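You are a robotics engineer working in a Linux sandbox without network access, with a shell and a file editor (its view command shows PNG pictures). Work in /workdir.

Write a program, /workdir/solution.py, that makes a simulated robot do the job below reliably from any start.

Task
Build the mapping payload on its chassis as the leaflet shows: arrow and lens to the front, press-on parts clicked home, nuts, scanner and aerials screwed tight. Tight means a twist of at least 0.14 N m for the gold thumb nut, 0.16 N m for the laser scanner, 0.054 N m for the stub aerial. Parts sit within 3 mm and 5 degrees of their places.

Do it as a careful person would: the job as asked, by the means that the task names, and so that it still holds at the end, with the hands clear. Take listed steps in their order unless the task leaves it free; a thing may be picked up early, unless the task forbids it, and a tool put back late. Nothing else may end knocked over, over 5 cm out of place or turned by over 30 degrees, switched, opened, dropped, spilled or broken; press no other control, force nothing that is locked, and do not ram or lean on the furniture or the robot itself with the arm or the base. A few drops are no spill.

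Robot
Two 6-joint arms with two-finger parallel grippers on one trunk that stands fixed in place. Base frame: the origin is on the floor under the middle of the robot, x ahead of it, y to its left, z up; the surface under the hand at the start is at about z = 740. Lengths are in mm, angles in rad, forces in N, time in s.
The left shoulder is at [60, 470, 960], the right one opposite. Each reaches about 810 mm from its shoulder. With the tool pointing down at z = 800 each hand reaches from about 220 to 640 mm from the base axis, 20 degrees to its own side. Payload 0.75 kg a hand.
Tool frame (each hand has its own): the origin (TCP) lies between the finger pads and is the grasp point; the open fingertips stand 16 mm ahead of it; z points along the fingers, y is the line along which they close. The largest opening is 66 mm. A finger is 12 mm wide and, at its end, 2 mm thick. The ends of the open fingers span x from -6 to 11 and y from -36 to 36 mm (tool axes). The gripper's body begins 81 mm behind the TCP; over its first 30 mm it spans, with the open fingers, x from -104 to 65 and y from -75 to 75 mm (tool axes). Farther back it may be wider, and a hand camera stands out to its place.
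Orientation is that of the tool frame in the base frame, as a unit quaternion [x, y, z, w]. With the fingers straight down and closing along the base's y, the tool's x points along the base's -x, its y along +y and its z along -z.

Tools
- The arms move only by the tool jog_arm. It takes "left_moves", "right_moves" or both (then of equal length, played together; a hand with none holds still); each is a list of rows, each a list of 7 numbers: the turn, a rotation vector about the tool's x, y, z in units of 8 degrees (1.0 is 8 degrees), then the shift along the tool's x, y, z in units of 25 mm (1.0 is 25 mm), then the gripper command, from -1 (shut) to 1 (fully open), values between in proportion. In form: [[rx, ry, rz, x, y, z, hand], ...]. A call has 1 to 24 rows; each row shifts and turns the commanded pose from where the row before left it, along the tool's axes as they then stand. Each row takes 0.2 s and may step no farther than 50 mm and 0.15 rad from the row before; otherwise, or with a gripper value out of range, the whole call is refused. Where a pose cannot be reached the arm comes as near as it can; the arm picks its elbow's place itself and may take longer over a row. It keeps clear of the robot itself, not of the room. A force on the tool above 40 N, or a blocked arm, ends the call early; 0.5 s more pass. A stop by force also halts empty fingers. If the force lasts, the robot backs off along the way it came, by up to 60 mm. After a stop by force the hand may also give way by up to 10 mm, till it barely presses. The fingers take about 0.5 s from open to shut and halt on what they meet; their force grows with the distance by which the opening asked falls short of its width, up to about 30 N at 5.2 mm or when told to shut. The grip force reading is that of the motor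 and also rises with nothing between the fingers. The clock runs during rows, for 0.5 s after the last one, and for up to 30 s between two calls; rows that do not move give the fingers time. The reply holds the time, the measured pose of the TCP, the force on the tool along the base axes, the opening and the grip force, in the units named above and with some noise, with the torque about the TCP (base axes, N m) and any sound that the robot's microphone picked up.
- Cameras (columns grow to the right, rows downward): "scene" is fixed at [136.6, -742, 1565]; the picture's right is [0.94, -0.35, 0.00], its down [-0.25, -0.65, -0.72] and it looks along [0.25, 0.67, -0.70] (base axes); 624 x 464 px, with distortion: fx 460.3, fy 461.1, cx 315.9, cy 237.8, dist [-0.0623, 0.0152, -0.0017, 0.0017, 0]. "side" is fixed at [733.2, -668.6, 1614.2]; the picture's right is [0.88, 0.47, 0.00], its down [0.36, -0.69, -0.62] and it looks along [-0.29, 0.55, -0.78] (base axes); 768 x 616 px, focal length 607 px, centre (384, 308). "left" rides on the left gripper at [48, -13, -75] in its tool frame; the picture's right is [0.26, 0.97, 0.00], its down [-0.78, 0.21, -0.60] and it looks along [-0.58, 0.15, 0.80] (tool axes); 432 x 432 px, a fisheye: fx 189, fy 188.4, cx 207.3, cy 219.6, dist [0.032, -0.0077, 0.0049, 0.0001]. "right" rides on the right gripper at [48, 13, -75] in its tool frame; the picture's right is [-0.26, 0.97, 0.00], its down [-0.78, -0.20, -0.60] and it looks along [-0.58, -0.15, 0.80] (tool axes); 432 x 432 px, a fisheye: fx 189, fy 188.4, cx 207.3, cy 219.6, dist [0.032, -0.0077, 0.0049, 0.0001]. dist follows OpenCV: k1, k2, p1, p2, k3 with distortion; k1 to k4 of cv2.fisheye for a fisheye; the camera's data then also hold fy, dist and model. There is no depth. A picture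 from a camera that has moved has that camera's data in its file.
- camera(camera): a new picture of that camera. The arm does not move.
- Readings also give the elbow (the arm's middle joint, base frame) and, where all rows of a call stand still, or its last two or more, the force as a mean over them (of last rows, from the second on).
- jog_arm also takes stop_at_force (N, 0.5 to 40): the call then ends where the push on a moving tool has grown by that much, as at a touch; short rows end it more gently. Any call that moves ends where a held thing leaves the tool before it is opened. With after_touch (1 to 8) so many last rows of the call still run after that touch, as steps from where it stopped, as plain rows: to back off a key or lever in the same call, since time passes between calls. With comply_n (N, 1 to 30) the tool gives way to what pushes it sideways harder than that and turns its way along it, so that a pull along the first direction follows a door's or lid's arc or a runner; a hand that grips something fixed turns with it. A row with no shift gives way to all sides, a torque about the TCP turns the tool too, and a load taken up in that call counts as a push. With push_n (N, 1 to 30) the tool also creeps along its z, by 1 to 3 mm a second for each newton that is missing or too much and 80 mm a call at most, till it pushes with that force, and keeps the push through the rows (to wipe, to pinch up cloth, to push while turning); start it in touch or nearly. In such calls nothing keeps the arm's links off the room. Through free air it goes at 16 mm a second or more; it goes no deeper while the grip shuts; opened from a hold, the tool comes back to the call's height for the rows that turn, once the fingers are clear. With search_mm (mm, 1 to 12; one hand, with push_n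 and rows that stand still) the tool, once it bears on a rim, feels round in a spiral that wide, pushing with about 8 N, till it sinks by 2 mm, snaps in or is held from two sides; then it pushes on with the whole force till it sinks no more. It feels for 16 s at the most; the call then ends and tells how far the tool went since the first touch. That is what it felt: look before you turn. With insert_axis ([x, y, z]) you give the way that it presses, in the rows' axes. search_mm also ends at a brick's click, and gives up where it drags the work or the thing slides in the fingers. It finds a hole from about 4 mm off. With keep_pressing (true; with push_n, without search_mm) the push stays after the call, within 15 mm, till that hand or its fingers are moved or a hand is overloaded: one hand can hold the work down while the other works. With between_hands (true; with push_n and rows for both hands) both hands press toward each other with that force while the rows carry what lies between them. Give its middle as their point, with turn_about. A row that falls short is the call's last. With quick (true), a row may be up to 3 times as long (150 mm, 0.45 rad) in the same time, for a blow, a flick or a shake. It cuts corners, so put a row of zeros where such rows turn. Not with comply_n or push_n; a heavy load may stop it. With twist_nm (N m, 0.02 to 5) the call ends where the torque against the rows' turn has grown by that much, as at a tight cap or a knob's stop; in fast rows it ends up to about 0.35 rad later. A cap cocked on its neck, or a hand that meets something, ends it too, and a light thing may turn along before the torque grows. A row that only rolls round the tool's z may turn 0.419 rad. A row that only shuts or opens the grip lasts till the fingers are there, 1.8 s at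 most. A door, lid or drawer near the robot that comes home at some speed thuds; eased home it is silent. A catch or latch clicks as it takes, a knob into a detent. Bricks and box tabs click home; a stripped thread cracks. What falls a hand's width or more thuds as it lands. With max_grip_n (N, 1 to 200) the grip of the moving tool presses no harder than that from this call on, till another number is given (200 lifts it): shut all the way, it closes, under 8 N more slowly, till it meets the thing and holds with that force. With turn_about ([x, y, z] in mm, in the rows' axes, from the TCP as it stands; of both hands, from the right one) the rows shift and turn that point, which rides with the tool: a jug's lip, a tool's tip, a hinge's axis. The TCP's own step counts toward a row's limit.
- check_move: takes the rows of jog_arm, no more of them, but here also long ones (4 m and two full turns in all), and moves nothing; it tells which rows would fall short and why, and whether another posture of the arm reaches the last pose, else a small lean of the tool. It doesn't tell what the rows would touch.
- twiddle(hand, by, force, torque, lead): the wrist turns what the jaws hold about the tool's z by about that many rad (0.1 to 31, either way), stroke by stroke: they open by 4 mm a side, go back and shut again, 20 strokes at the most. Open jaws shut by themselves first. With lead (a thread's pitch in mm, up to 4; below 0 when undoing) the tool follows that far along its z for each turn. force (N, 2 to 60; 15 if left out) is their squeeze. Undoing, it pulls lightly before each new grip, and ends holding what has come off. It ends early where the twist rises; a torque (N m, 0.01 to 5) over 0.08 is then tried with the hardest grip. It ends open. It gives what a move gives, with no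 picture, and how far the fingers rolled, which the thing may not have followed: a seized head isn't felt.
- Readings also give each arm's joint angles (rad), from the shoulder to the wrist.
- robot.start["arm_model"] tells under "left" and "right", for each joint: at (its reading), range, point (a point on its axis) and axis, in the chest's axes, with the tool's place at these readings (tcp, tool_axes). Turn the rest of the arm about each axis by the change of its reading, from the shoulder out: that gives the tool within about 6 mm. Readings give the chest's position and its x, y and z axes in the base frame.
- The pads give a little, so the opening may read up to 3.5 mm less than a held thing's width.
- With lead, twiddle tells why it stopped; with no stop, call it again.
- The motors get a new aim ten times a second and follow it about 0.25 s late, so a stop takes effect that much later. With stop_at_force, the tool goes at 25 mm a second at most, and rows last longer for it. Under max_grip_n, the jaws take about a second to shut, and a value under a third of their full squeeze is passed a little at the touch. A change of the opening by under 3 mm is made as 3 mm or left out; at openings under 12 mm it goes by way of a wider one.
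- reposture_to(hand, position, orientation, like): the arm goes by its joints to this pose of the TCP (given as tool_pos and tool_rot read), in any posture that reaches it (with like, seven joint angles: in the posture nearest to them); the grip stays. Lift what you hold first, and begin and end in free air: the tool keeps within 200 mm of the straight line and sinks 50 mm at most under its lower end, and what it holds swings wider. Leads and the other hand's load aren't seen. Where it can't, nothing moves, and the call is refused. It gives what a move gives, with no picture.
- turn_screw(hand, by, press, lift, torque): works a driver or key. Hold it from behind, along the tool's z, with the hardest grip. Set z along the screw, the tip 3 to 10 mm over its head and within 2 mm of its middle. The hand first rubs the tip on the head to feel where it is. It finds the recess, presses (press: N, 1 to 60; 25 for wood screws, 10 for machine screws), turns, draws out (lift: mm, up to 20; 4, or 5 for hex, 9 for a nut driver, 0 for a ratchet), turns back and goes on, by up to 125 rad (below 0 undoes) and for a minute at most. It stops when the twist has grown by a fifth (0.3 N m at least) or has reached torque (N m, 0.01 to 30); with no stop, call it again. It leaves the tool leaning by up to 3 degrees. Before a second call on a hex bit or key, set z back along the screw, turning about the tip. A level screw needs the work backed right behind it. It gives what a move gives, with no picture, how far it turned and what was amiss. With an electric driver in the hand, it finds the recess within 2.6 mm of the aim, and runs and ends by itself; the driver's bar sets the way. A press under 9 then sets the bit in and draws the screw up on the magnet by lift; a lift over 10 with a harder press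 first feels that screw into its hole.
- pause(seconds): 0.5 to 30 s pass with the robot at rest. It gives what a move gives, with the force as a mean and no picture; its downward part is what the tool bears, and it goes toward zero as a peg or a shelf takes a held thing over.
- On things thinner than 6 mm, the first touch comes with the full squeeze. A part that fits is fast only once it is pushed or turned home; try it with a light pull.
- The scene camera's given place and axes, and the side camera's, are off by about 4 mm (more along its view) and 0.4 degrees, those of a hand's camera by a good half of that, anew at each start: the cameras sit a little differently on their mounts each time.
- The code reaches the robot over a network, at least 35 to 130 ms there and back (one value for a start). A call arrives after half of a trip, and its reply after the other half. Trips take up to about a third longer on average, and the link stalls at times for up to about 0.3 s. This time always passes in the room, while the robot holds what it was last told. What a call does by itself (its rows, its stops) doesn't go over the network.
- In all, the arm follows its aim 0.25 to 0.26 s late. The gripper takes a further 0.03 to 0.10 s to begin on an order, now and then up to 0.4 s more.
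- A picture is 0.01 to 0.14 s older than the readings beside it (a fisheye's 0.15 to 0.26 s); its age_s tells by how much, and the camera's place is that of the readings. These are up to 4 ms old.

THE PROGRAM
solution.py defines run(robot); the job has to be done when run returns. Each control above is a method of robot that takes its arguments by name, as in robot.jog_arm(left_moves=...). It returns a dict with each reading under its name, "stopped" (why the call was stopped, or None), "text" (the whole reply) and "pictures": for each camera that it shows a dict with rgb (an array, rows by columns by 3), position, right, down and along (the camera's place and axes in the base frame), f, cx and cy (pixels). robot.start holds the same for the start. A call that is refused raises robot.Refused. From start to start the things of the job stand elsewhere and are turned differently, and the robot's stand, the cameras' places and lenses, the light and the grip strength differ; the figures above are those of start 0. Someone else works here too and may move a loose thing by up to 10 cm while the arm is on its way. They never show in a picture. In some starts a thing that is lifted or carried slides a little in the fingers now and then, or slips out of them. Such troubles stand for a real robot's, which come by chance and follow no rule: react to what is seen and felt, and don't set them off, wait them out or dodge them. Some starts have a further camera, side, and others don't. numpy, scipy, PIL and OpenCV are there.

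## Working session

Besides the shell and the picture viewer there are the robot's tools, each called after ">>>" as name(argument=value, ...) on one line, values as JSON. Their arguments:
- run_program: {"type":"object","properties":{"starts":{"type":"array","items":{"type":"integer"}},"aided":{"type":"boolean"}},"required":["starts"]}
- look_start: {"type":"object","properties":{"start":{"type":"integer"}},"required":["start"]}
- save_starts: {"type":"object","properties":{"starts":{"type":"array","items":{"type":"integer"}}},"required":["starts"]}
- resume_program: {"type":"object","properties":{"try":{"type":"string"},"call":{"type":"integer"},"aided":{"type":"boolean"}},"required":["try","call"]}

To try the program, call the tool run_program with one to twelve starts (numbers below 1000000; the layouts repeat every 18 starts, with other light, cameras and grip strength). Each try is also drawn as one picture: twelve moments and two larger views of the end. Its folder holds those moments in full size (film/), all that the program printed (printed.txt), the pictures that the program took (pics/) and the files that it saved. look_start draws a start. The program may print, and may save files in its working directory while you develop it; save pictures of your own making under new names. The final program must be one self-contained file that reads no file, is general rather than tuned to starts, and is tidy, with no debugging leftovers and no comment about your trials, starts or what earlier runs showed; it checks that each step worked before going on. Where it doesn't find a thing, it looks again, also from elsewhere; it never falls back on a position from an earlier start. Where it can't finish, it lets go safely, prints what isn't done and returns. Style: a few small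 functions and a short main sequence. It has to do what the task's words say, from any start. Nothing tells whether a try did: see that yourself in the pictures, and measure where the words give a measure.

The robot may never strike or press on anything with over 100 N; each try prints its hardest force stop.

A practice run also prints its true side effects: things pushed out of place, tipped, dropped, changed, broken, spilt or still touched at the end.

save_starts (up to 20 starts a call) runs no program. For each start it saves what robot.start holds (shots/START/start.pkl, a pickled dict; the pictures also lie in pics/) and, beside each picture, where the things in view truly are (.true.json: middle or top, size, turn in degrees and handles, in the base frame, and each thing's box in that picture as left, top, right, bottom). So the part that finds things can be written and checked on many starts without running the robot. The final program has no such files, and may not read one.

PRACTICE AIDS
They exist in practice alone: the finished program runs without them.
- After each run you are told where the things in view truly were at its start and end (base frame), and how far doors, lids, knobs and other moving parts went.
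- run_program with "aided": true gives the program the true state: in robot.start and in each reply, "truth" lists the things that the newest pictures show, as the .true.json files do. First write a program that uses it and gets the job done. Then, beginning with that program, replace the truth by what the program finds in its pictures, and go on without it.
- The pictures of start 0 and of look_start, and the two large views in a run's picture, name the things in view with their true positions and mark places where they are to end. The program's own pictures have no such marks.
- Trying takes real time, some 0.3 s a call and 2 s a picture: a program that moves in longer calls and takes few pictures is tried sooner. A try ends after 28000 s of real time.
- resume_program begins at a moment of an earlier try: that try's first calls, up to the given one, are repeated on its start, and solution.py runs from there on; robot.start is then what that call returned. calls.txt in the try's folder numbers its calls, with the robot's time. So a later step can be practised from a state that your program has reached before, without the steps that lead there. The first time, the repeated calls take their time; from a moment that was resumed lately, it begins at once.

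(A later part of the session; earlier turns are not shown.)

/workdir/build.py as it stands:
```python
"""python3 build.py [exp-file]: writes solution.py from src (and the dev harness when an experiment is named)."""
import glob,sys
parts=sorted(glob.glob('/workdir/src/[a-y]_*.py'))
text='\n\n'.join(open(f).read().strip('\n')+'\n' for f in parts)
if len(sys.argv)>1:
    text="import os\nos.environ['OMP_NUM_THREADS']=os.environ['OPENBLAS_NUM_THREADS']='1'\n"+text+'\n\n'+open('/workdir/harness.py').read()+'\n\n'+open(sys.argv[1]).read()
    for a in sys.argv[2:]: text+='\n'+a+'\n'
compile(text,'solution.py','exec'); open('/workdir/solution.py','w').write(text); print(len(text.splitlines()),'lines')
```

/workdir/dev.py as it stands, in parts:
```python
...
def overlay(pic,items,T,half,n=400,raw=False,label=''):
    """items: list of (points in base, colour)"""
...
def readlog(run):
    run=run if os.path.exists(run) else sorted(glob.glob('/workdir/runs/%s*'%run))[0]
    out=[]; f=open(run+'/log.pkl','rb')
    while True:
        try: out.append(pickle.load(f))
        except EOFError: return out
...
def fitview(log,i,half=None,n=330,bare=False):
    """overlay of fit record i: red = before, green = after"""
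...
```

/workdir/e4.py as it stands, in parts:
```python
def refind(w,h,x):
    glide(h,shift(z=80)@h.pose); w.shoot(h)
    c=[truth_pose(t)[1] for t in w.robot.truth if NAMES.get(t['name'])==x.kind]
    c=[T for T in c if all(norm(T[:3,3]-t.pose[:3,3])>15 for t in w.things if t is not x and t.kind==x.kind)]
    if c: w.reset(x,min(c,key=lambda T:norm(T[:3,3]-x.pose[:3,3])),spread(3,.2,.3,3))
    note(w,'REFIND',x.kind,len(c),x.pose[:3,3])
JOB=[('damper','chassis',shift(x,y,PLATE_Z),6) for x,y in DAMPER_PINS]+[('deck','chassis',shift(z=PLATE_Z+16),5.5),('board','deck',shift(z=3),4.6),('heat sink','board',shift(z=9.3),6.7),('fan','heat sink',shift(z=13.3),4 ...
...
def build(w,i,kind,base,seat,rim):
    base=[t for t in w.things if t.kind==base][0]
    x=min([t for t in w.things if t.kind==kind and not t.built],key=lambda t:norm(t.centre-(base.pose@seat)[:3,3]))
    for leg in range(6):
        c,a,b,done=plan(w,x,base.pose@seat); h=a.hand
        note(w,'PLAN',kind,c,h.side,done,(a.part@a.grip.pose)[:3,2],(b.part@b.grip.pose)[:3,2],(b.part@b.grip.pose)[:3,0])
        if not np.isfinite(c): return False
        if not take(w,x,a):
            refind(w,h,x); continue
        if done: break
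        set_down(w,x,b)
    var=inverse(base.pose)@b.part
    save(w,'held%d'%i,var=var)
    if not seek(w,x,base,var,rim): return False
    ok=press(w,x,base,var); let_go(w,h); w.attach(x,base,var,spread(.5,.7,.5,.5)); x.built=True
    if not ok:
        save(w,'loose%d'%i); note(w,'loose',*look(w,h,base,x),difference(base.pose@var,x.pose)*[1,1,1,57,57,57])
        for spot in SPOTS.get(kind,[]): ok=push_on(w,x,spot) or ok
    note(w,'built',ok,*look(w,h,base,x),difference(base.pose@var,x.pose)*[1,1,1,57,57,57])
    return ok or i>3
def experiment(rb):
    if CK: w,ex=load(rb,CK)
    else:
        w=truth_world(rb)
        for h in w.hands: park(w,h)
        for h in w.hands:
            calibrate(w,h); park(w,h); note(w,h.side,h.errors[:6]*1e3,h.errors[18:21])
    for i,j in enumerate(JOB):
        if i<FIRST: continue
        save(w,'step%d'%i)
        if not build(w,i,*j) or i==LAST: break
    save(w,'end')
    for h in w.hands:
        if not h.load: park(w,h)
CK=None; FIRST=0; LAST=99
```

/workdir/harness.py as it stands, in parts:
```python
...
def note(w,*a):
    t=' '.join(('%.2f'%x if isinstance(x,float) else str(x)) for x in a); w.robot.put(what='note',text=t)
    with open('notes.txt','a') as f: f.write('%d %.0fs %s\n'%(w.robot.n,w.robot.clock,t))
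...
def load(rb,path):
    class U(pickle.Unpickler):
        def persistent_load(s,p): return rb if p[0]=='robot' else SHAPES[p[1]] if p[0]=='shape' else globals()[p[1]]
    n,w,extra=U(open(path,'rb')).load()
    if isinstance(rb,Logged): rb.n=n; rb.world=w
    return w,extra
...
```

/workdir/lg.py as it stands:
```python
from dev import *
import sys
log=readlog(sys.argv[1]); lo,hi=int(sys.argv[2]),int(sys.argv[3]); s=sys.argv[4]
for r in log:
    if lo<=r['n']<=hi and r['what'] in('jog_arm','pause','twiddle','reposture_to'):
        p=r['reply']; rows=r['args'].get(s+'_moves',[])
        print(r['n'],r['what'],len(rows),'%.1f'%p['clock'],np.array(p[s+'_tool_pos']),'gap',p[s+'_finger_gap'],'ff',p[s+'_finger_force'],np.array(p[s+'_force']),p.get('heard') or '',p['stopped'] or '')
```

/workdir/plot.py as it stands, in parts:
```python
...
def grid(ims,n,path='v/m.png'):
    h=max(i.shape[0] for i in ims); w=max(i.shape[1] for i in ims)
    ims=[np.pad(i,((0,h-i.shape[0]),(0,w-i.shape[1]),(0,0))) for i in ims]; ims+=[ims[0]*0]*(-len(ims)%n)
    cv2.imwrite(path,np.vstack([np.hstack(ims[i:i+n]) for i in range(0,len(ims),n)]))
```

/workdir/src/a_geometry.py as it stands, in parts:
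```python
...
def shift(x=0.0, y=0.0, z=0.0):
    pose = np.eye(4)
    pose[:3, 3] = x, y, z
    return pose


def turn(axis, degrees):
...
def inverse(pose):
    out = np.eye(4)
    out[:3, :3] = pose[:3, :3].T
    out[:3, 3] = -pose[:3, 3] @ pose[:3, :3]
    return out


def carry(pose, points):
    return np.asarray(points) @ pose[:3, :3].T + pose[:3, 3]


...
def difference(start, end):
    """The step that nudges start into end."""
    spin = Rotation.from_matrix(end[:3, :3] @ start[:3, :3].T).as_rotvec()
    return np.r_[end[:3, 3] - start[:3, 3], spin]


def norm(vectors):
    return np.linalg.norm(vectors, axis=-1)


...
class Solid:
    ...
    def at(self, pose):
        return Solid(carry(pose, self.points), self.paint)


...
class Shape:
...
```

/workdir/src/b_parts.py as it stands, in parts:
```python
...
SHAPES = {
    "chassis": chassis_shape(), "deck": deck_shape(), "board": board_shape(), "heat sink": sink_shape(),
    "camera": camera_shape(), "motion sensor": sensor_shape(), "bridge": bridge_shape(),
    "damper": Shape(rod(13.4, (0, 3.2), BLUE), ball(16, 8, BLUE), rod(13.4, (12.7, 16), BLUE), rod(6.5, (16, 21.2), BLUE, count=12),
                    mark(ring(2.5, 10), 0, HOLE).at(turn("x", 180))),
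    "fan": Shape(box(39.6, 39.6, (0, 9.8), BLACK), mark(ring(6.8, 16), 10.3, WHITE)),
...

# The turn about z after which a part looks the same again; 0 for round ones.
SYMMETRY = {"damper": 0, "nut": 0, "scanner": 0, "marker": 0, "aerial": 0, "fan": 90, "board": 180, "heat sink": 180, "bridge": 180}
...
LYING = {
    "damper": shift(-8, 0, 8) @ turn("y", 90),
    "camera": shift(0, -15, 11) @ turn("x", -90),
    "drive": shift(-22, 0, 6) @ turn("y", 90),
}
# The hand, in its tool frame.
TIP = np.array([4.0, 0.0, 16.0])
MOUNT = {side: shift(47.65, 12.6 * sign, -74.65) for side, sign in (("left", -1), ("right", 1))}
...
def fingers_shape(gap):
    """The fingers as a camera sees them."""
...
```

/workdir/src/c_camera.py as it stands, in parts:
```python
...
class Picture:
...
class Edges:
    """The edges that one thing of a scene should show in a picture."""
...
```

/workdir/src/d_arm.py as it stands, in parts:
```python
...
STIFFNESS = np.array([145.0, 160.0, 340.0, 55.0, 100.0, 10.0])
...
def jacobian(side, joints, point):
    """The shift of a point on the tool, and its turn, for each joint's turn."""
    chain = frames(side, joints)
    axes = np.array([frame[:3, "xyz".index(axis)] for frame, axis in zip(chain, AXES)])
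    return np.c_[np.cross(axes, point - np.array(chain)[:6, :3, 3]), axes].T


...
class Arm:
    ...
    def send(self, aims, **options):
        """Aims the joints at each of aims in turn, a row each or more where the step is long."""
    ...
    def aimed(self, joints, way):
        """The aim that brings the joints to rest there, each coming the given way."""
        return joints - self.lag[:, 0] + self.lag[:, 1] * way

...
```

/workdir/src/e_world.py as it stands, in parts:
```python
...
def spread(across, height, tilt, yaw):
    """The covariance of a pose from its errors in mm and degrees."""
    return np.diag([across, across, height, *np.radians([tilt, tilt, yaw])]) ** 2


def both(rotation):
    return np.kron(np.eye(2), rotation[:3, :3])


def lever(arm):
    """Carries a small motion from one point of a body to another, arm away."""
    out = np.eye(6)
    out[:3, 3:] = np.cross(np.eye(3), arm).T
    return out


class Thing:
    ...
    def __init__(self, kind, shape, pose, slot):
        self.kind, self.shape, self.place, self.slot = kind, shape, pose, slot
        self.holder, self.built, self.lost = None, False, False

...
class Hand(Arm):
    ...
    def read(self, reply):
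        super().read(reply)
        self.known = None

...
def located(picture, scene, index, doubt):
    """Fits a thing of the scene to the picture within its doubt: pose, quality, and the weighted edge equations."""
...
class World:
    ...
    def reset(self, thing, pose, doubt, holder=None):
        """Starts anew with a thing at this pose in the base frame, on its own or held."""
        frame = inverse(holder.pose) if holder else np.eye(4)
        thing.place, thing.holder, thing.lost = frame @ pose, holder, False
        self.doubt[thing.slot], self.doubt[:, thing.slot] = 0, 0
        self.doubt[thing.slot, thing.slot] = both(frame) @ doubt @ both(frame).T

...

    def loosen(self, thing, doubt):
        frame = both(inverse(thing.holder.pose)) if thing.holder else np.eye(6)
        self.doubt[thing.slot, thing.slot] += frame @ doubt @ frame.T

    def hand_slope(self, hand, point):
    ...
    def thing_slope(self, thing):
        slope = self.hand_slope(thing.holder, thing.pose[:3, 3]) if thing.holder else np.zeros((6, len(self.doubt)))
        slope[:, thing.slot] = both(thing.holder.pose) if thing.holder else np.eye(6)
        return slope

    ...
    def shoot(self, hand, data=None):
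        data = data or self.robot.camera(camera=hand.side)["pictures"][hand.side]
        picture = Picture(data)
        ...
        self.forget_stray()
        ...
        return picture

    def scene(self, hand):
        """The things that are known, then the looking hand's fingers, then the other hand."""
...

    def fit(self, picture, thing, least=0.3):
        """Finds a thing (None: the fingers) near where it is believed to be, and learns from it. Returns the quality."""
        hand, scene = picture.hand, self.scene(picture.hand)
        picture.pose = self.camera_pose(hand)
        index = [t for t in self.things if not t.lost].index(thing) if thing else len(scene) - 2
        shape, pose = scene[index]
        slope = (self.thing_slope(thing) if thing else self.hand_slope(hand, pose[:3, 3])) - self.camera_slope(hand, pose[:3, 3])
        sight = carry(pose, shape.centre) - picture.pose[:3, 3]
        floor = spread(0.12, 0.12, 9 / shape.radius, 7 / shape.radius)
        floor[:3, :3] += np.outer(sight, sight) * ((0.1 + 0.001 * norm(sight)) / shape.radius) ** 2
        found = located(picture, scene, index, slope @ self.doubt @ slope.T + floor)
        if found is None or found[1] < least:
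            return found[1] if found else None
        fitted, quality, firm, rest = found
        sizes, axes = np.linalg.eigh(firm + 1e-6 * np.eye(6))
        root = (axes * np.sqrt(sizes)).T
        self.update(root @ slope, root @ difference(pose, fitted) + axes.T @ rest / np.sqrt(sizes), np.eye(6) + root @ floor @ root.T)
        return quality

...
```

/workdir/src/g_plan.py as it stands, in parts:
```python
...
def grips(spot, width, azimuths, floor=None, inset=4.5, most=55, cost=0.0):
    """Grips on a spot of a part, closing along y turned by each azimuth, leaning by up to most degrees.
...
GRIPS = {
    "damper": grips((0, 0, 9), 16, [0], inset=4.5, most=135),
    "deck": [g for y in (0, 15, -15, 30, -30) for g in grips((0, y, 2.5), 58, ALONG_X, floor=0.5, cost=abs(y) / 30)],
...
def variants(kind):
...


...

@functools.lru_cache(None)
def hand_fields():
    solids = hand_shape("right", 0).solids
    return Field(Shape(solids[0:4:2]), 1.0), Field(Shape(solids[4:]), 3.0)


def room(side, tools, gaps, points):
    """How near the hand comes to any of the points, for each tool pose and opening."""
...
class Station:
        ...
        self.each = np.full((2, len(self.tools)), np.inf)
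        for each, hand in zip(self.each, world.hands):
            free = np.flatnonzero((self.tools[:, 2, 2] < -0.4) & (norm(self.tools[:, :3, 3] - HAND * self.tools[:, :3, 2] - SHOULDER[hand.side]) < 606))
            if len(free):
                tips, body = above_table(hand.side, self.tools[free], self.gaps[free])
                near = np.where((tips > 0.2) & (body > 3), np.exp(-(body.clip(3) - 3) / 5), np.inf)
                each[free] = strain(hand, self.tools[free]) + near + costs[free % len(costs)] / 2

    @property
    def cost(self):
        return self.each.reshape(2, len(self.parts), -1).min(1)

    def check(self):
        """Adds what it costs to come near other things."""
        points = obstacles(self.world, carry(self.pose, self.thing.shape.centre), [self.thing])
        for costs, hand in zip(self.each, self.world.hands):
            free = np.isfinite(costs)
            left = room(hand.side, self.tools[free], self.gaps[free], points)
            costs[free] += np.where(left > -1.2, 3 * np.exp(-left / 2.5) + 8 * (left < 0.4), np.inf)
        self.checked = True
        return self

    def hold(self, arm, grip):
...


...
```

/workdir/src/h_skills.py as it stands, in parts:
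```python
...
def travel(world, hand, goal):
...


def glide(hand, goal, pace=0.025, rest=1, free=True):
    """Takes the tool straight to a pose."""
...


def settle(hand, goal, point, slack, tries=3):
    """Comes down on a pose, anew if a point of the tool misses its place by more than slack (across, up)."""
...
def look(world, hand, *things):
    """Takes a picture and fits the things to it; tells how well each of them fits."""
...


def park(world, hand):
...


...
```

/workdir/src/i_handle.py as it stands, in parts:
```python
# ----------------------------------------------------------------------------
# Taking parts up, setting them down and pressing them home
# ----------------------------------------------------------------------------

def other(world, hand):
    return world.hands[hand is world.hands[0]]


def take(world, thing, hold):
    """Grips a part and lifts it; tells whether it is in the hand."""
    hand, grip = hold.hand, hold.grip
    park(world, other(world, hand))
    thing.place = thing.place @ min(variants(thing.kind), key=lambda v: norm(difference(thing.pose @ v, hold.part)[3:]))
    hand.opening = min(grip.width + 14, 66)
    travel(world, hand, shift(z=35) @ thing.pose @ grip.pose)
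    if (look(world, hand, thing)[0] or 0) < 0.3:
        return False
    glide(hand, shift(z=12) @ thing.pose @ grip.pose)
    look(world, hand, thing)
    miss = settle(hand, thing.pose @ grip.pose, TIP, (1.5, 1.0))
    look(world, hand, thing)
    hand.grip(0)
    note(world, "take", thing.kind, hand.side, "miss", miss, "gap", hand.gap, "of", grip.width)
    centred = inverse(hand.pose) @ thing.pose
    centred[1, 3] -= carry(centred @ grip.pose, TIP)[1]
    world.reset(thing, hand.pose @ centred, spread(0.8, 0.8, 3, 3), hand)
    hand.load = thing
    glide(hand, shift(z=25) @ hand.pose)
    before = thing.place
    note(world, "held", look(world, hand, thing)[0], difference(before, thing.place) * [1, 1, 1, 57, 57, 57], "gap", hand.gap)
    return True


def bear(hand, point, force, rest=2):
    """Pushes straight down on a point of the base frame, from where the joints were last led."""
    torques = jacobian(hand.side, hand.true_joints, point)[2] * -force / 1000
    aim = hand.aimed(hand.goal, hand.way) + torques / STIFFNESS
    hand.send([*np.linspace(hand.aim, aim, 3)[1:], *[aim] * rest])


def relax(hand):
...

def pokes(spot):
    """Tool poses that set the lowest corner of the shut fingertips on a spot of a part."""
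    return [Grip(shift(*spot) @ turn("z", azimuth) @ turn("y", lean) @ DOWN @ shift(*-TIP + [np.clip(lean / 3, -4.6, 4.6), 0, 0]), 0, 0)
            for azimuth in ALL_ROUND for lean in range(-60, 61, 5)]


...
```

View /workdir/v/m.png

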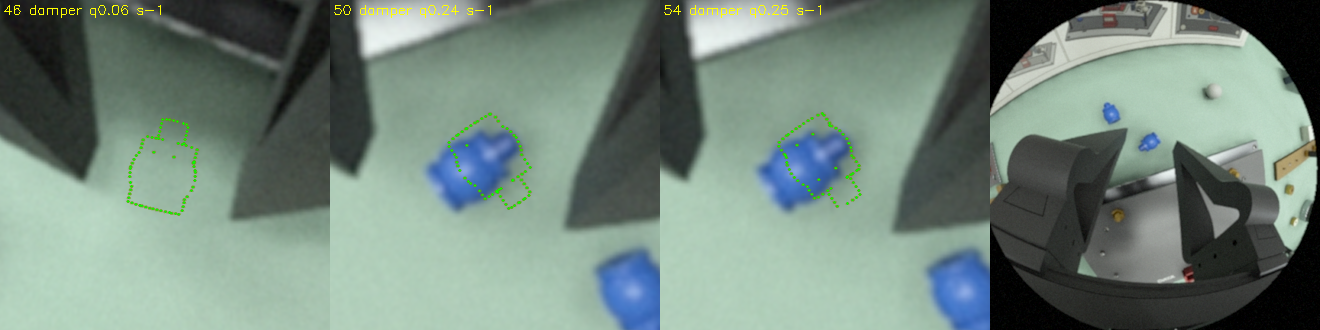

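```bash
cd /workdir && cat > q.py <<'E'
from dev import *
def squashed(gap):
    return Shape([s.at(np.diag([1,min(gap/16,1),1,1])) for s in SHAPES['damper'].solids])
ims=[]
for run in ('020_start15','020_start6','021_start13'):
    log=readlog(run); first=None
    for i,r in enumerate(log):
        if r['what']=='fit' and r['kind']=='damper':
            if r['gap']>15: first=None; continue
            if first is None: first=inverse(r['tool'])@r['before']; print(run,'prior',carry(first,[0,0,8]),first[:3,2]); k=0
            k+=1
            if k>5: continue
            c=[x for x in log[:i] if x['what']=='camera'][-1]; pic=Picture(c['reply']['pictures'][r['side']]); pic.pose=r['cam0']
            sc=[(SHAPES[k_],p) for k_,p in r['things']]+[(fingers_shape(round(r['gap']*2)/2),r['tool'])]; ix=r['index']
            sh=squashed(r['gap']); sc[ix]=(sh,r['tool']@first)
            L=lever(-r['tool'][:3,:3]@first[:3,2]*8)
            D=L@both(r['tool'])@np.diag([2,.4,2,.025,.09,.025])**2@both(r['tool']).T@L.T
            p,q,_,_=located(pic,sc,ix,D); loc=inverse(r['tool'])@p
            print('  ',r['n'],'gap',r['gap'],'q %.2f'%q,carry(loc,[0,0,8]),loc[:3,2])
            sc[ix]=(sh,p); e=Edges(pic,sc,ix,200)
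            if k in(1,3,5): ims.append(overlay(pic,[(carry(p,e.points),(0,255,0))],carry(p,sh.centre),18,260,label='%d q%.2f'%(r['n'],q)))
grid(ims,6)
E
python3 q.py
```

```text
020_start15 prior [ 4.   -0.03 12.  ] [-0.91 -0.   -0.42]
   52 gap 11.5 q 0.50 [ 4.45  0.07 10.5 ] [-0.91 -0.01 -0.41]
   55 gap 11.5 q 0.44 [ 6.21 -0.11  9.28] [-0.89 -0.01 -0.46]
   57 gap 14.1 q 0.47 [ 4.01 -0.07 11.81] [-0.92  0.01 -0.39]
   59 gap 14.7 q 0.47 [ 3.95 -0.   12.09] [-0.91  0.01 -0.4 ]
   65 gap 14.7 q 0.45 [ 4.17 -0.04 11.6 ] [-0.9   0.01 -0.43]
020_start15 prior [ 3.19 -0.01 11.24] [-0.86  0.   -0.5 ]
   88 gap 11.3 q 0.37 [2.36 0.05 9.94] [-0.86  0.01 -0.51]
   91 gap 11.3 q 0.42 [ 2.15  0.09 10.75] [-0.86  0.01 -0.52]
   93 gap 13.9 q 0.40 [ 2.14 -0.04 10.74] [-0.87  0.01 -0.49]
   95 gap 14.1 q 0.37 [ 2.06 -0.12 10.94] [-0.87  0.01 -0.49]
   103 gap 14.1 q 0.41 [ 2.32 -0.1   9.64] [-0.84  0.01 -0.54]
020_start6 prior [ 3.42 -0.02 11.99] [-0.86  0.   -0.5 ]
   57 gap 11.6 q 0.44 [ 4.63  0.46 10.17] [-0.87 -0.   -0.5 ]
   60 gap 11.6 q 0.47 [ 3.55  0.11 12.7 ] [-0.86  0.01 -0.51]
   62 gap 11.6 q 0.44 [ 3.62  0.07 12.53] [-0.87  0.01 -0.49]
   64 gap 11.6 q 0.47 [ 3.68  0.09 12.48] [-0.87  0.01 -0.49]
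   71 gap 14.6 q 0.42 [ 3.65  0.04 12.33] [-0.87  0.01 -0.49]
020_start6 prior [ 4.51  0.   12.78] [-0.87  0.01 -0.5 ]
   89 gap 11.2 q 0.42 [6.71 0.46 9.67] [-0.87  0.   -0.49]
   92 gap 11.2 q 0.34 [ 5.53  0.09 12.78] [-0.87  0.03 -0.5 ]
   94 gap 13.9 q 0.39 [ 5.2  -0.11 13.52] [-0.87  0.02 -0.5 ]
   96 gap 13.9 q 0.37 [ 5.24 -0.18 13.33] [-0.87  0.01 -0.49]
   100 gap 13.9 q 0.33 [ 5.65  0.19 12.44] [-0.85  0.03 -0.53]
021_start13 prior [ 2.79  0.03 12.34] [ 0.7   0.01 -0.71]
   52 gap 11.8 q 0.35 [ 0.68 -0.36 11.38] [ 0.69  0.01 -0.72]
   56 gap 11.8 q 0.22 [ 0.66 -0.34 11.52] [ 0.69  0.   -0.73]
   58 gap 11.8 q 0.19 [ 0.91 -0.19 11.56] [ 0.67 -0.   -0.74]
   60 gap 11.8 q 0.19 [ 0.79 -0.28 11.65] [ 0.68 -0.   -0.74]
   64 gap 14.2 q 0.25 [ 1.02 -0.39 10.94] [ 0.69  0.   -0.73]
```

View /workdir/v/m.png

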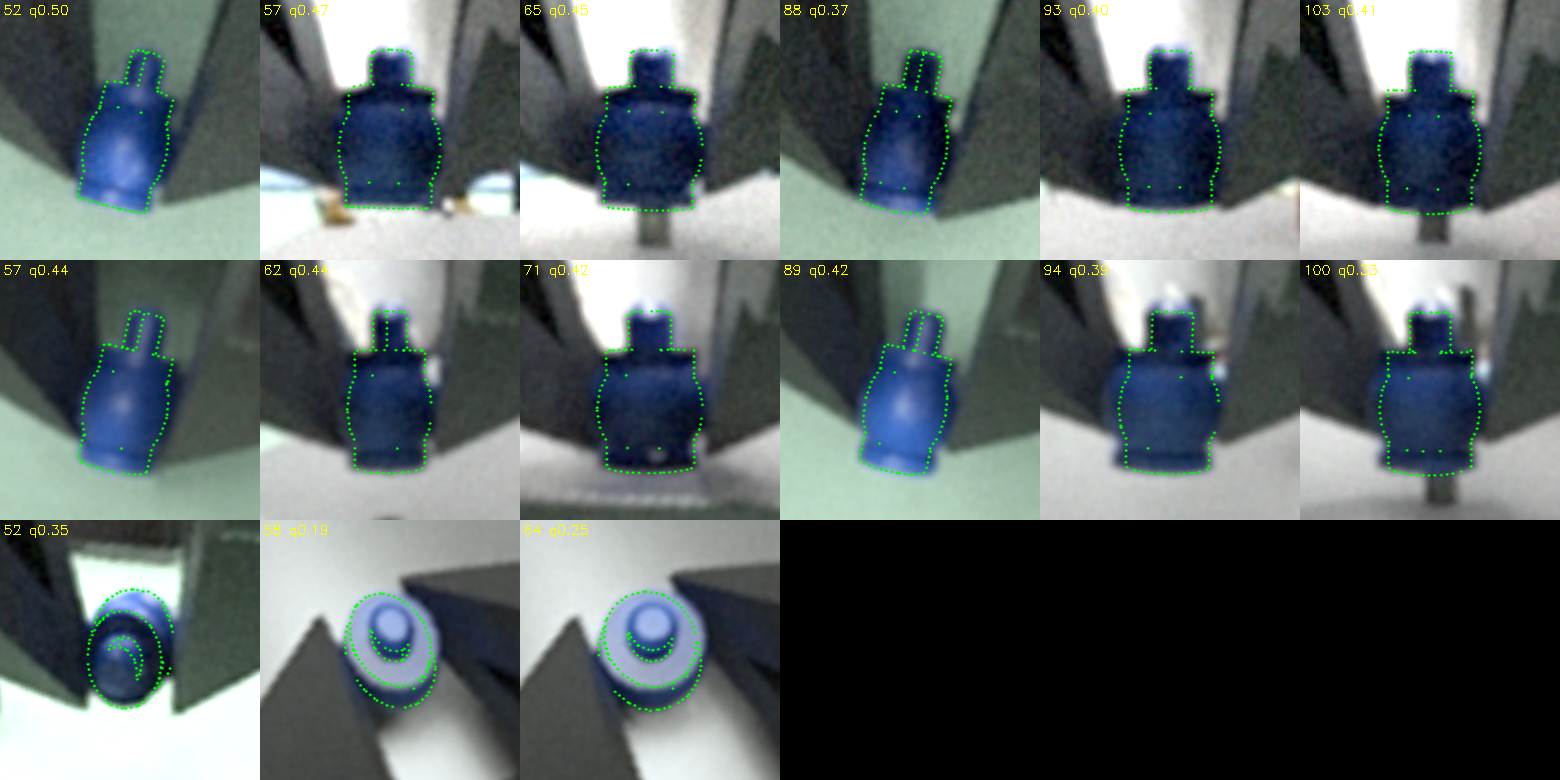

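```bash
cd /workdir && python3 lg.py 021_start13 43 53 left; cat > q.py <<'E'
from dev import *
log=readlog('021_start13')
ix=[i for i,r in enumerate(log) if r['what']=='fit' and r['kind']=='damper']
for i in ix[:4]:
    r=log[i]; print(r['n'],r['q'],carry(inverse(r['tool'])@r['after'],[0,0,8]),r['tool'][:3,3])
grid([fitview(log,i,half=25) for i in ix[:4]],4)
E
python3 q.py
```

```text
43 jog_arm 24 112.4 [368.7 247.  853.6] gap 30.0 ff 0.1 [-7.9  4.1  1.1]  
44 jog_arm 17 116.5 [406.8 135.5 792.4] gap 30.0 ff 0.0 [-5.6  4.4  1.9]  
46 jog_arm 5 118.5 [406.1 131.1 773. ] gap 30.0 ff 0.1 [-8.2  4.9  3.5]  
48 jog_arm 4 120.1 [406.6 133.3 762.2] gap 30.0 ff 0.2 [-3.3  1.2  4.1]  
50 jog_arm 2 121.6 [406.8 132.8 762.2] gap 12.0 ff 25.8 [-10.3   5.2   5.5]  
51 jog_arm 6 123.5 [406.2 133.4 778.8] gap 11.8 ff 24.9 [10.3 -6.  -5.2]  
53 jog_arm 24 129.2 [441.1  98.4 832.4] gap 11.8 ff 24.7 [11.4 -5.8 -3. ]  
45 0.5190520192172656 [21.86  3.1  35.8 ] [404.17 136.33 788.83]
47 0.44433579433493864 [10.3  -0.64 19.68] [402.91 132.03 769.24]
49 0.32799638056957553 [ 2.19  0.9  12.84] [403.06 134.05 758.64]
52 0.2394404863592323 [ 2.79  0.03 12.34] [402.72 134.09 775.48]
```

View /workdir/v/m.png

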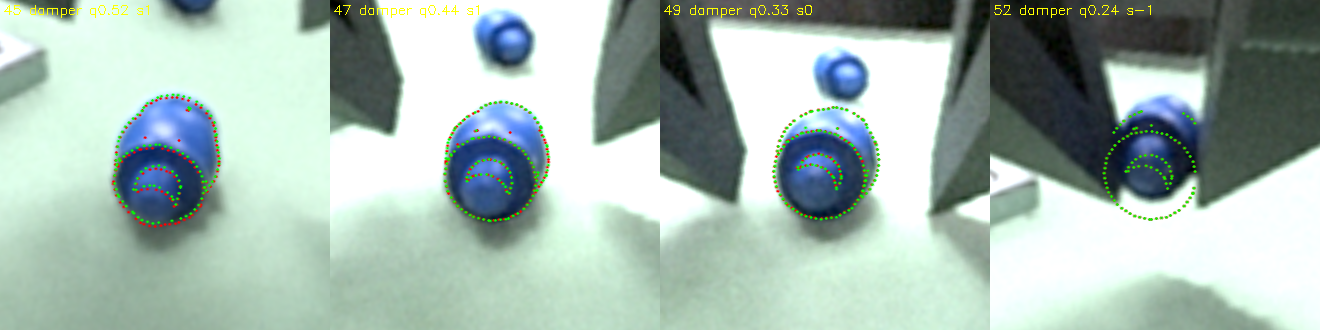

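```bash
cd /workdir && python3 - <<'E'
p='/workdir/src/b_parts.py'; s=open(p).read()
s=s.replace('''# The turn about z after''','''
@functools.lru_cache(None)
def squashed_damper(gap):
    return Shape([solid.at(np.diag([1, min((gap + 1.3) / 16, 1), 1, 1])) for solid in SHAPES["damper"].solids])


# The turn about z after''')
open(p,'w').write(s)
p='/workdir/src/e_world.py'; s=open(p).read()
s=s.replace("self.kind, self.shape, self.place, self.slot = kind, shape, pose, slot","self.kind, self.form, self.place, self.slot = kind, shape, pose, slot")
s=s.replace('''    @property
    def pose(self):
        return self.holder.pose @ self.place''','''    @property
    def shape(self):
        return squashed_damper(max(round(self.holder.gap), 9)) if self.holder and self.kind == "damper" else self.form

    @property
    def pose(self):
        return self.holder.pose @ self.place''')
s=s.replace('''    def loosen(self, thing, doubt):
        frame = both(inverse(thing.holder.pose)) if thing.holder else np.eye(6)
        self.doubt[thing.slot, thing.slot] += frame @ doubt @ frame.T
''','''    def loosen(self, thing, slide, swivel):
        """Allows for a held part having slid (mm) and swivelled (degrees) between the pads."""
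        link = lever(thing.place[:3, 3] - PAD)
        self.doubt[thing.slot, thing.slot] += link @ np.diag([slide, 0.1 * slide, slide, *np.radians(swivel * np.array([0.25, 1, 0.25]))]) ** 2 @ link.T

    def between(self, thing, base):
        """The covariance of a thing's pose as against another's."""
        slope = self.thing_slope(thing) - lever(thing.pose[:3, 3] - base.pose[:3, 3]) @ self.thing_slope(base)
        return slope @ self.doubt @ slope.T
''')
s=s.replace('''        if found is None or found[1] < least:''','''        if found is None or found[1] < (0.18 if thing and thing.holder else 0.3):''').replace("def fit(self, picture, thing, least=0.3):","def fit(self, picture, thing):")
open(p,'w').write(s)
p='/workdir/src/b_parts.py'; s=open(p).read()
s=s.replace("TIP = np.array([4.0, 0.0, 16.0])","TIP, PAD = np.array([4.0, 0.0, 16.0]), np.array([4.0, 0.0, 11.0])")
open(p,'w').write(s)
p='/workdir/src/g_plan.py'; s=open(p).read()
s=s.replace('''    "damper": grips((0, 0, 9), 16, [0], inset=4.5, most=135),''','''    "damper": [g._replace(cost=3.0 * (g.pose[2, 0] > -0.3)) for g in grips((0, 0, 8), 16, [0], inset=4.5, most=135)],''')
open(p,'w').write(s)
p='/workdir/src/i_handle.py'; s=open(p).read()
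tail=s[s.index('def pokes(spot)'):]
new='''# ----------------------------------------------------------------------------
# Taking parts up, setting them down and pressing them home
# ----------------------------------------------------------------------------

class Setback(Exception):
    """A step did not go as meant; the part has to be found and tried anew."""


def other(world, hand):
    return world.hands[hand is world.hands[0]]


def take(world, thing, hold):
    """Grips a part and lifts it."""
    hand, grip = hold.hand, hold.grip
    park(world, other(world, hand))
    thing.place = thing.place @ min(variants(thing.kind), key=lambda v: norm(difference(thing.pose @ v, hold.part)[3:]))
    hand.opening = min(grip.width + 14, 66)
    clear = carry(thing.pose, thing.shape.points)[:, 2].max() - carry(thing.pose @ grip.pose, TIP)[2]
    travel(world, hand, shift(z=clear + 22) @ thing.pose @ grip.pose)
    if (look(world, hand, thing)[0] or 0) < 0.3:
        raise Setback(f"the {thing.kind} is not where it was")
    glide(hand, shift(z=12) @ thing.pose @ grip.pose)
    look(world, hand, thing)
    miss = settle(hand, thing.pose @ grip.pose, TIP, (1.3, 1.0))
    look(world, hand, thing)
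    hand.grip(0)
    note(world, "take", thing.kind, hand.side, "miss", miss, "gap", hand.gap, "of", grip.width)
    centred = inverse(hand.pose) @ thing.pose
    centred[1, 3] -= carry(centred @ grip.pose, TIP)[1]
    world.reset(thing, hand.pose @ centred, spread(0.3, 0.3, 1, 1), hand)
    world.loosen(thing, 2.0 if thing.kind == "damper" else 1.0, 4)
    hand.load = thing
    glide(hand, shift(z=30) @ hand.pose)
    before = thing.place
    note(world, "held", look(world, hand, thing)[0], difference(before, thing.place) * [1, 1, 1, 57, 57, 57], "gap", hand.gap)


def bear(hand, point, force, rest=2):
    """Pushes straight down on a point of the base frame, from where the joints were last led."""
    torques = jacobian(hand.side, hand.true_joints, point)[2] * -force / 1000
    aim = hand.aimed(hand.goal, hand.way) + torques / STIFFNESS
    hand.send([*np.linspace(hand.aim, aim, 3)[1:], *[aim] * rest])


def relax(hand):
    """Takes the push off, and leaves the tool where it is."""
    hand.goal, hand.way = hand.joints.copy(), np.zeros(6)
    hand.send(np.linspace(hand.aim, hand.aimed(hand.goal, hand.way), 3)[1:])


def let_go(world, hand, slack=8):
    thing = hand.load
    relax(hand)
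    hand.grip(hand.gap + 2 + slack)
    world.reset(thing, thing.pose, spread(1.5, 1.5, 2, 3))
    hand.load = None
    glide(hand, shift(z=30) @ hand.pose)


def set_down(world, thing, hold):
    """Puts the held part on the table."""
    hand = hold.hand
    travel(world, hand, shift(z=20) @ hold.part @ inverse(thing.place))
    world.loosen(thing, 1.5, 3)
    look(world, hand, thing)
    glide(hand, shift(z=6) @ hold.part @ inverse(thing.place))
    glide(hand, shift(z=-1) @ hold.part @ inverse(thing.place), free=False)
    bear(hand, thing.centre, 1.5)
    note(world, "set down", difference(hold.part, thing.pose) * [1, 1, 1, 57, 57, 57])
    where = thing.pose[:2, 3] - hold.part[:2, 3]
    let_go(world, hand, 12)
    world.reset(thing, shift(*where) @ hold.part, spread(2.5, 0.2, 0.3, 8))
    note(world, "lies", look(world, hand, thing)[0])


class Hunch:
    """The odds of where a mate's opening and its rim truly lie, as the touches so far tell them."""

    def __init__(self, doubt, depth):
        self.spots = np.stack(np.meshgrid(*[np.arange(-7, 7.1, 0.5)] * 2), -1).reshape(-1, 2)
        self.levels, self.depth = np.arange(-5, 5.1, 0.25), depth
        across = ((self.spots @ np.linalg.inv(2 * doubt[:2, :2] + 0.4 * np.eye(2))) * self.spots).sum(1)
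        self.odds = np.outer((1 + across / 4) ** -3, (1 + self.levels ** 2 / (doubt[2, 2] + 0.6) / 6) ** -3.5)

    def likeliest(self):
        near = np.exp(-((self.spots[:, None] - self.spots) ** 2).sum(-1) / 2.5)
        return self.spots[(near @ self.odds.sum(1)).argmax()]

    def touched(self, spot, height):
        """Takes in a touch at some height over the supposed rim; tells the odds that the part is in."""
        away, sunk = norm(self.spots - spot)[:, None], self.levels - height
        inside = np.exp(-(away / 1.0) ** 2) * np.exp(-0.5 * ((sunk - np.clip(sunk, self.depth - 0.7, self.depth + 0.7)) / 0.4) ** 2) * 3
        leading = np.exp(-((away - 1.0) / 1.0) ** 2) * ((sunk > 0.3) & (sunk < self.depth)) * 0.25
        upon = 1 / (1 + np.exp(4 * (1.4 - away))) * np.exp(-0.5 * (sunk / 0.35) ** 2)
        before, self.odds = self.odds, self.odds * (inside + leading + upon + 0.01)
        return (before * (inside + leading * (sunk > 2))).sum() / self.odds.sum()


def seek(world, thing, base, seat, rim, depth, tries=12):
    """Lowers the held part at one spot after another till it sinks below the rim of its mate."""
    hand = thing.holder

    def over(height, spot=(0, 0)):
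        return shift(*spot, height) @ base.pose @ seat @ inverse(thing.place)

    def off():
        return difference(base.pose @ seat, thing.pose) * [1, 1, 1, 57, 57, 57]

    travel(world, hand, over(rim + 25))
    world.loosen(thing, 1.0, 2)
    for height in (rim + 10, rim + 5):
        before = thing.place
        note(world, "look", *look(world, hand, thing, base), difference(before, thing.place) * [1, 1, 1, 57, 57, 57], "gap", hand.gap)
        glide(hand, over(height))
    look(world, hand, thing, base)
    doubt = world.between(thing, base)
    note(world, "doubt", np.sqrt(np.diag(doubt)) * [1, 1, 1, 57, 57, 57])
    hunch = Hunch(doubt, depth)
    for _ in range(tries):
        spot = hunch.likeliest()
        settle(hand, over(rim + 4, spot), thing.place[:3, 3], (1.0, 2.0))
        glide(hand, over(rim - 2, spot), rest=0, free=False)
        bear(hand, thing.pose[:3, 3], 4)
        odds = hunch.touched(off()[:2], max(off()[2] - rim, -depth - 1))
        note(world, "probe", spot, off(), hand.force, odds, hand.sounds)
        if odds > 0.9:
            return
        glide(hand, over(rim + 10, spot), free=False)
    raise Setback(f"the {thing.kind} does not go in")


def press(world, thing, base, seat, most=21):
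    """Follows the held part down into its mate and pushes till it snaps."""
    hand = thing.holder

    def off():
        return difference(base.pose @ seat, thing.pose) * [1, 1, 1, 57, 57, 57]

    hand.sounds.clear()
    while off()[2] > 3:
        height = off()[2]
        glide(hand, shift(*off()[:2], max(height - 8, 1)) @ base.pose @ seat @ inverse(thing.place), rest=0, free=False)
        bear(hand, thing.pose[:3, 3], 3)
        note(world, "sink", off(), hand.force)
        if off()[2] > height - 1:
            break
    hand.goal = hand.joints.copy()
    for force in range(6, most + 1, 3):
        bear(hand, thing.pose[:3, 3], force)
        note(world, "press", force, off(), hand.force, hand.sounds, hand.reply["stopped"] or "")
        if hand.sounds or hand.reply["stopped"]:
            break
    look(world, hand, thing, base)
    return bool(hand.sounds)


'''
open(p,'w').write(new+tail)
p='/workdir/e4.py'; s=open(p).read()
s=s.replace("""        if not take(w,x,a):
            refind(w,h,x); continue
""","""        try: take(w,x,a)
        except Setback:
            refind(w,h,x); continue
""").replace("    if not seek(w,x,base,var,rim): return False\n","    seek(w,x,base,var,rim,min(rim-1.3,4.5))\n")
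s=s.replace("""    note(w,'REFIND'""","""    if x.kind=='damper':
        pic=w.shoot(h); c0=x.centre; sc=w.scene(h); ix=w.things.index(x); best=[]
        for a in range(0,360,30):
            sc[ix]=(x.shape,shift(*c0[:2],740)@turn('z',a)@shift(-2.6)@LYING['damper']); best.append(located(pic,sc,ix,spread(3,.2,.3,10)) or (None,0))
        w.reset(x,max(best,key=lambda b:b[1])[0],spread(3,.2,.3,3))
    note(w,'REFIND'""")
s=s.replace("def experiment(rb):","def experiment(rb):").replace("    if CK: w,ex=load(rb,CK)","    if CK: w,ex=load(rb,CK)")
open(p,'w').write(s)
E
python3 build.py e4.py "LAST=5"
```

```text
1551 lines
```

>>> run_program(starts=[6,13], aided=true)

```text
start 6: the program ran to its end; ended at 613 s after 379 calls; force stops 9, the hardest at 44 N; side effects: none; picture: runs/022_start6/film.png
truly, at the start (base frame, mm): sensor deck middle [616.0, 322.0, 771.0], turned 89.0 degrees; red heat sink middle [341.0, 262.0, 749.0], turned 42.0 degrees; orange motion sensor middle [434.0, 271.0, 750.0], turned 25.0 degrees; blue bridge middle [615.0, -339.0, 767.0], turned 81.0 degrees; blue damper middle [307.0, 114.0, 748.0], turned 92.0 degrees; blue damper middle [428.0, 405.0, 748.0], turned 98.0 degrees; blue damper middle [565.0, 84.0, 748.0], turned 10.0 degrees; blue damper middle [609.0, 41.0, 748.0], turned -172.0 degrees; computer board middle [308.0, -38.0, 748.0], turned 19.0 degrees; small fan middle [228.0, 120.0, 746.0], turned -96.0 degrees; white camera middle [513.0, -322.0, 751.0], turned -97.0 degrees; gold thumb nut middle [421.0, -224.0, 746.0], turned 168.0 degrees; gold thumb nut middle [324.0, -261.0, 746.0], turned -121.0 degrees; laser scanner middle [317.0, -329.0, 766.0], turned -58.0 degrees; red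 data drive middle [238.0, -430.0, 746.0], turned -52.0 degrees; stub aerial middle [472.0, -301.0, 787.0], turned -90.0 degrees
truly, at the end (base frame, mm): sensor deck middle [455.0, 0.0, 814.0], turned -90.0 degrees; red heat sink middle [341.0, 262.0, 749.0], turned 42.0 degrees; orange motion sensor middle [434.0, 271.0, 750.0], turned 25.0 degrees; blue bridge middle [615.0, -339.0, 767.0], turned 81.0 degrees; blue damper middle [436.0, 96.0, 777.0], turned 51.0 degrees; blue damper middle [436.0, -96.0, 777.0], turned 150.0 degrees; blue damper middle [474.0, 96.0, 777.0], turned 102.0 degrees; blue damper middle [474.0, -96.0, 777.0], turned 138.0 degrees; computer board middle [455.0, 0.0, 795.0], turned 90.0 degrees; small fan middle [228.0, 120.0, 746.0], turned -96.0 degrees; white camera middle [513.0, -322.0, 751.0], turned -97.0 degrees; gold thumb nut middle [421.0, -224.0, 746.0], turned 168.0 degrees; gold thumb nut middle [324.0, -261.0, 746.0], turned -121.0 degrees; laser scanner middle [317.0, -329.0, 766.0], turned -58.0 degrees; red data drive middle [238.0, -430.0, 746.0], turned -52.0 degrees; stub aerial middle [472.0, -301.0, 787.0], turned -90.0 degrees

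start 13: the program ran to its end; ended at 818 s after 543 calls; force stops 2, the hardest at 43 N; side effects: mp computer is still touched; picture: runs/022_start13/film.png
truly, at the start (base frame, mm): sensor deck middle [550.0, 235.0, 783.0], turned -90.0 degrees; red heat sink middle [338.0, -56.0, 749.0], turned 63.0 degrees; orange motion sensor middle [445.0, 420.0, 750.0], turned -5.0 degrees; blue bridge middle [567.0, -165.0, 767.0], turned -82.0 degrees; blue damper middle [324.0, 86.0, 748.0], turned -132.0 degrees; blue damper middle [366.0, 208.0, 748.0], turned 82.0 degrees; blue damper middle [399.0, 131.0, 748.0], turned -154.0 degrees; blue damper middle [405.0, 242.0, 748.0], turned 54.0 degrees; computer board middle [375.0, 358.0, 748.0], turned 178.0 degrees; small fan middle [268.0, 323.0, 746.0], turned -15.0 degrees; white camera middle [354.0, -249.0, 751.0], turned -6.0 degrees; gold thumb nut middle [445.0, -278.0, 746.0], turned -61.0 degrees; gold thumb nut middle [318.0, -296.0, 746.0], turned -119.0 degrees; laser scanner middle [284.0, -470.0, 766.0], turned 91.0 degrees; red data drive middle [469.0, -587.0, 746.0], turned -63.0 degrees; stub aerial middle [472.0, -351.0, 787.0], turned -90.0 degrees
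truly, at the end (base frame, mm): sensor deck middle [472.0, -24.0, 811.0], turned -90.0 degrees; red heat sink middle [299.0, -139.0, 749.0], turned 64.0 degrees; orange motion sensor middle [445.0, 420.0, 750.0], turned -5.0 degrees; blue bridge middle [567.0, -165.0, 767.0], turned -82.0 degrees; blue damper middle [436.0, 46.0, 777.0], turned 77.0 degrees; blue damper middle [474.0, -146.0, 777.0], turned -26.0 degrees; blue damper middle [474.0, 46.0, 777.0], turned 76.0 degrees; blue damper middle [436.0, -146.0, 778.0], turned 139.0 degrees; computer board middle [455.0, -44.0, 821.0], turned -89.0 degrees; small fan middle [268.0, 323.0, 746.0], turned -15.0 degrees; white camera middle [354.0, -249.0, 751.0], turned -6.0 degrees; gold thumb nut middle [445.0, -278.0, 746.0], turned -61.0 degrees; gold thumb nut middle [318.0, -296.0, 746.0], turned -119.0 degrees; laser scanner middle [284.0, -470.0, 766.0], turned 91.0 degrees; red data drive middle [469.0, -587.0, 746.0], turned -63.0 degrees; stub aerial middle [472.0, -351.0, 787.0], turned -90.0 degrees
Traceback (most recent call last):
  File "solution.py", line 1496, in run
    try: experiment(rb)
         ~~~~~~~~~~^^^^
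  File "solution.py", line 1545, in experiment
    if not build(w,i,*j) or i==LAST: break
           ~~~~~^^^^^^^^
  File "solution.py", line 1528, in build
    seek(w,x,base,var,rim,min(rim-1.3,4.5))
    ~~~~^^^^^^^^^^^^^^^^^^^^^^^^^^^^^^^^^^^
  File "solution.py", line 1379, in seek
    raise Setback(f"the {thing.kind} does not go in")
<run_path>.Setback: the board does not go in
```

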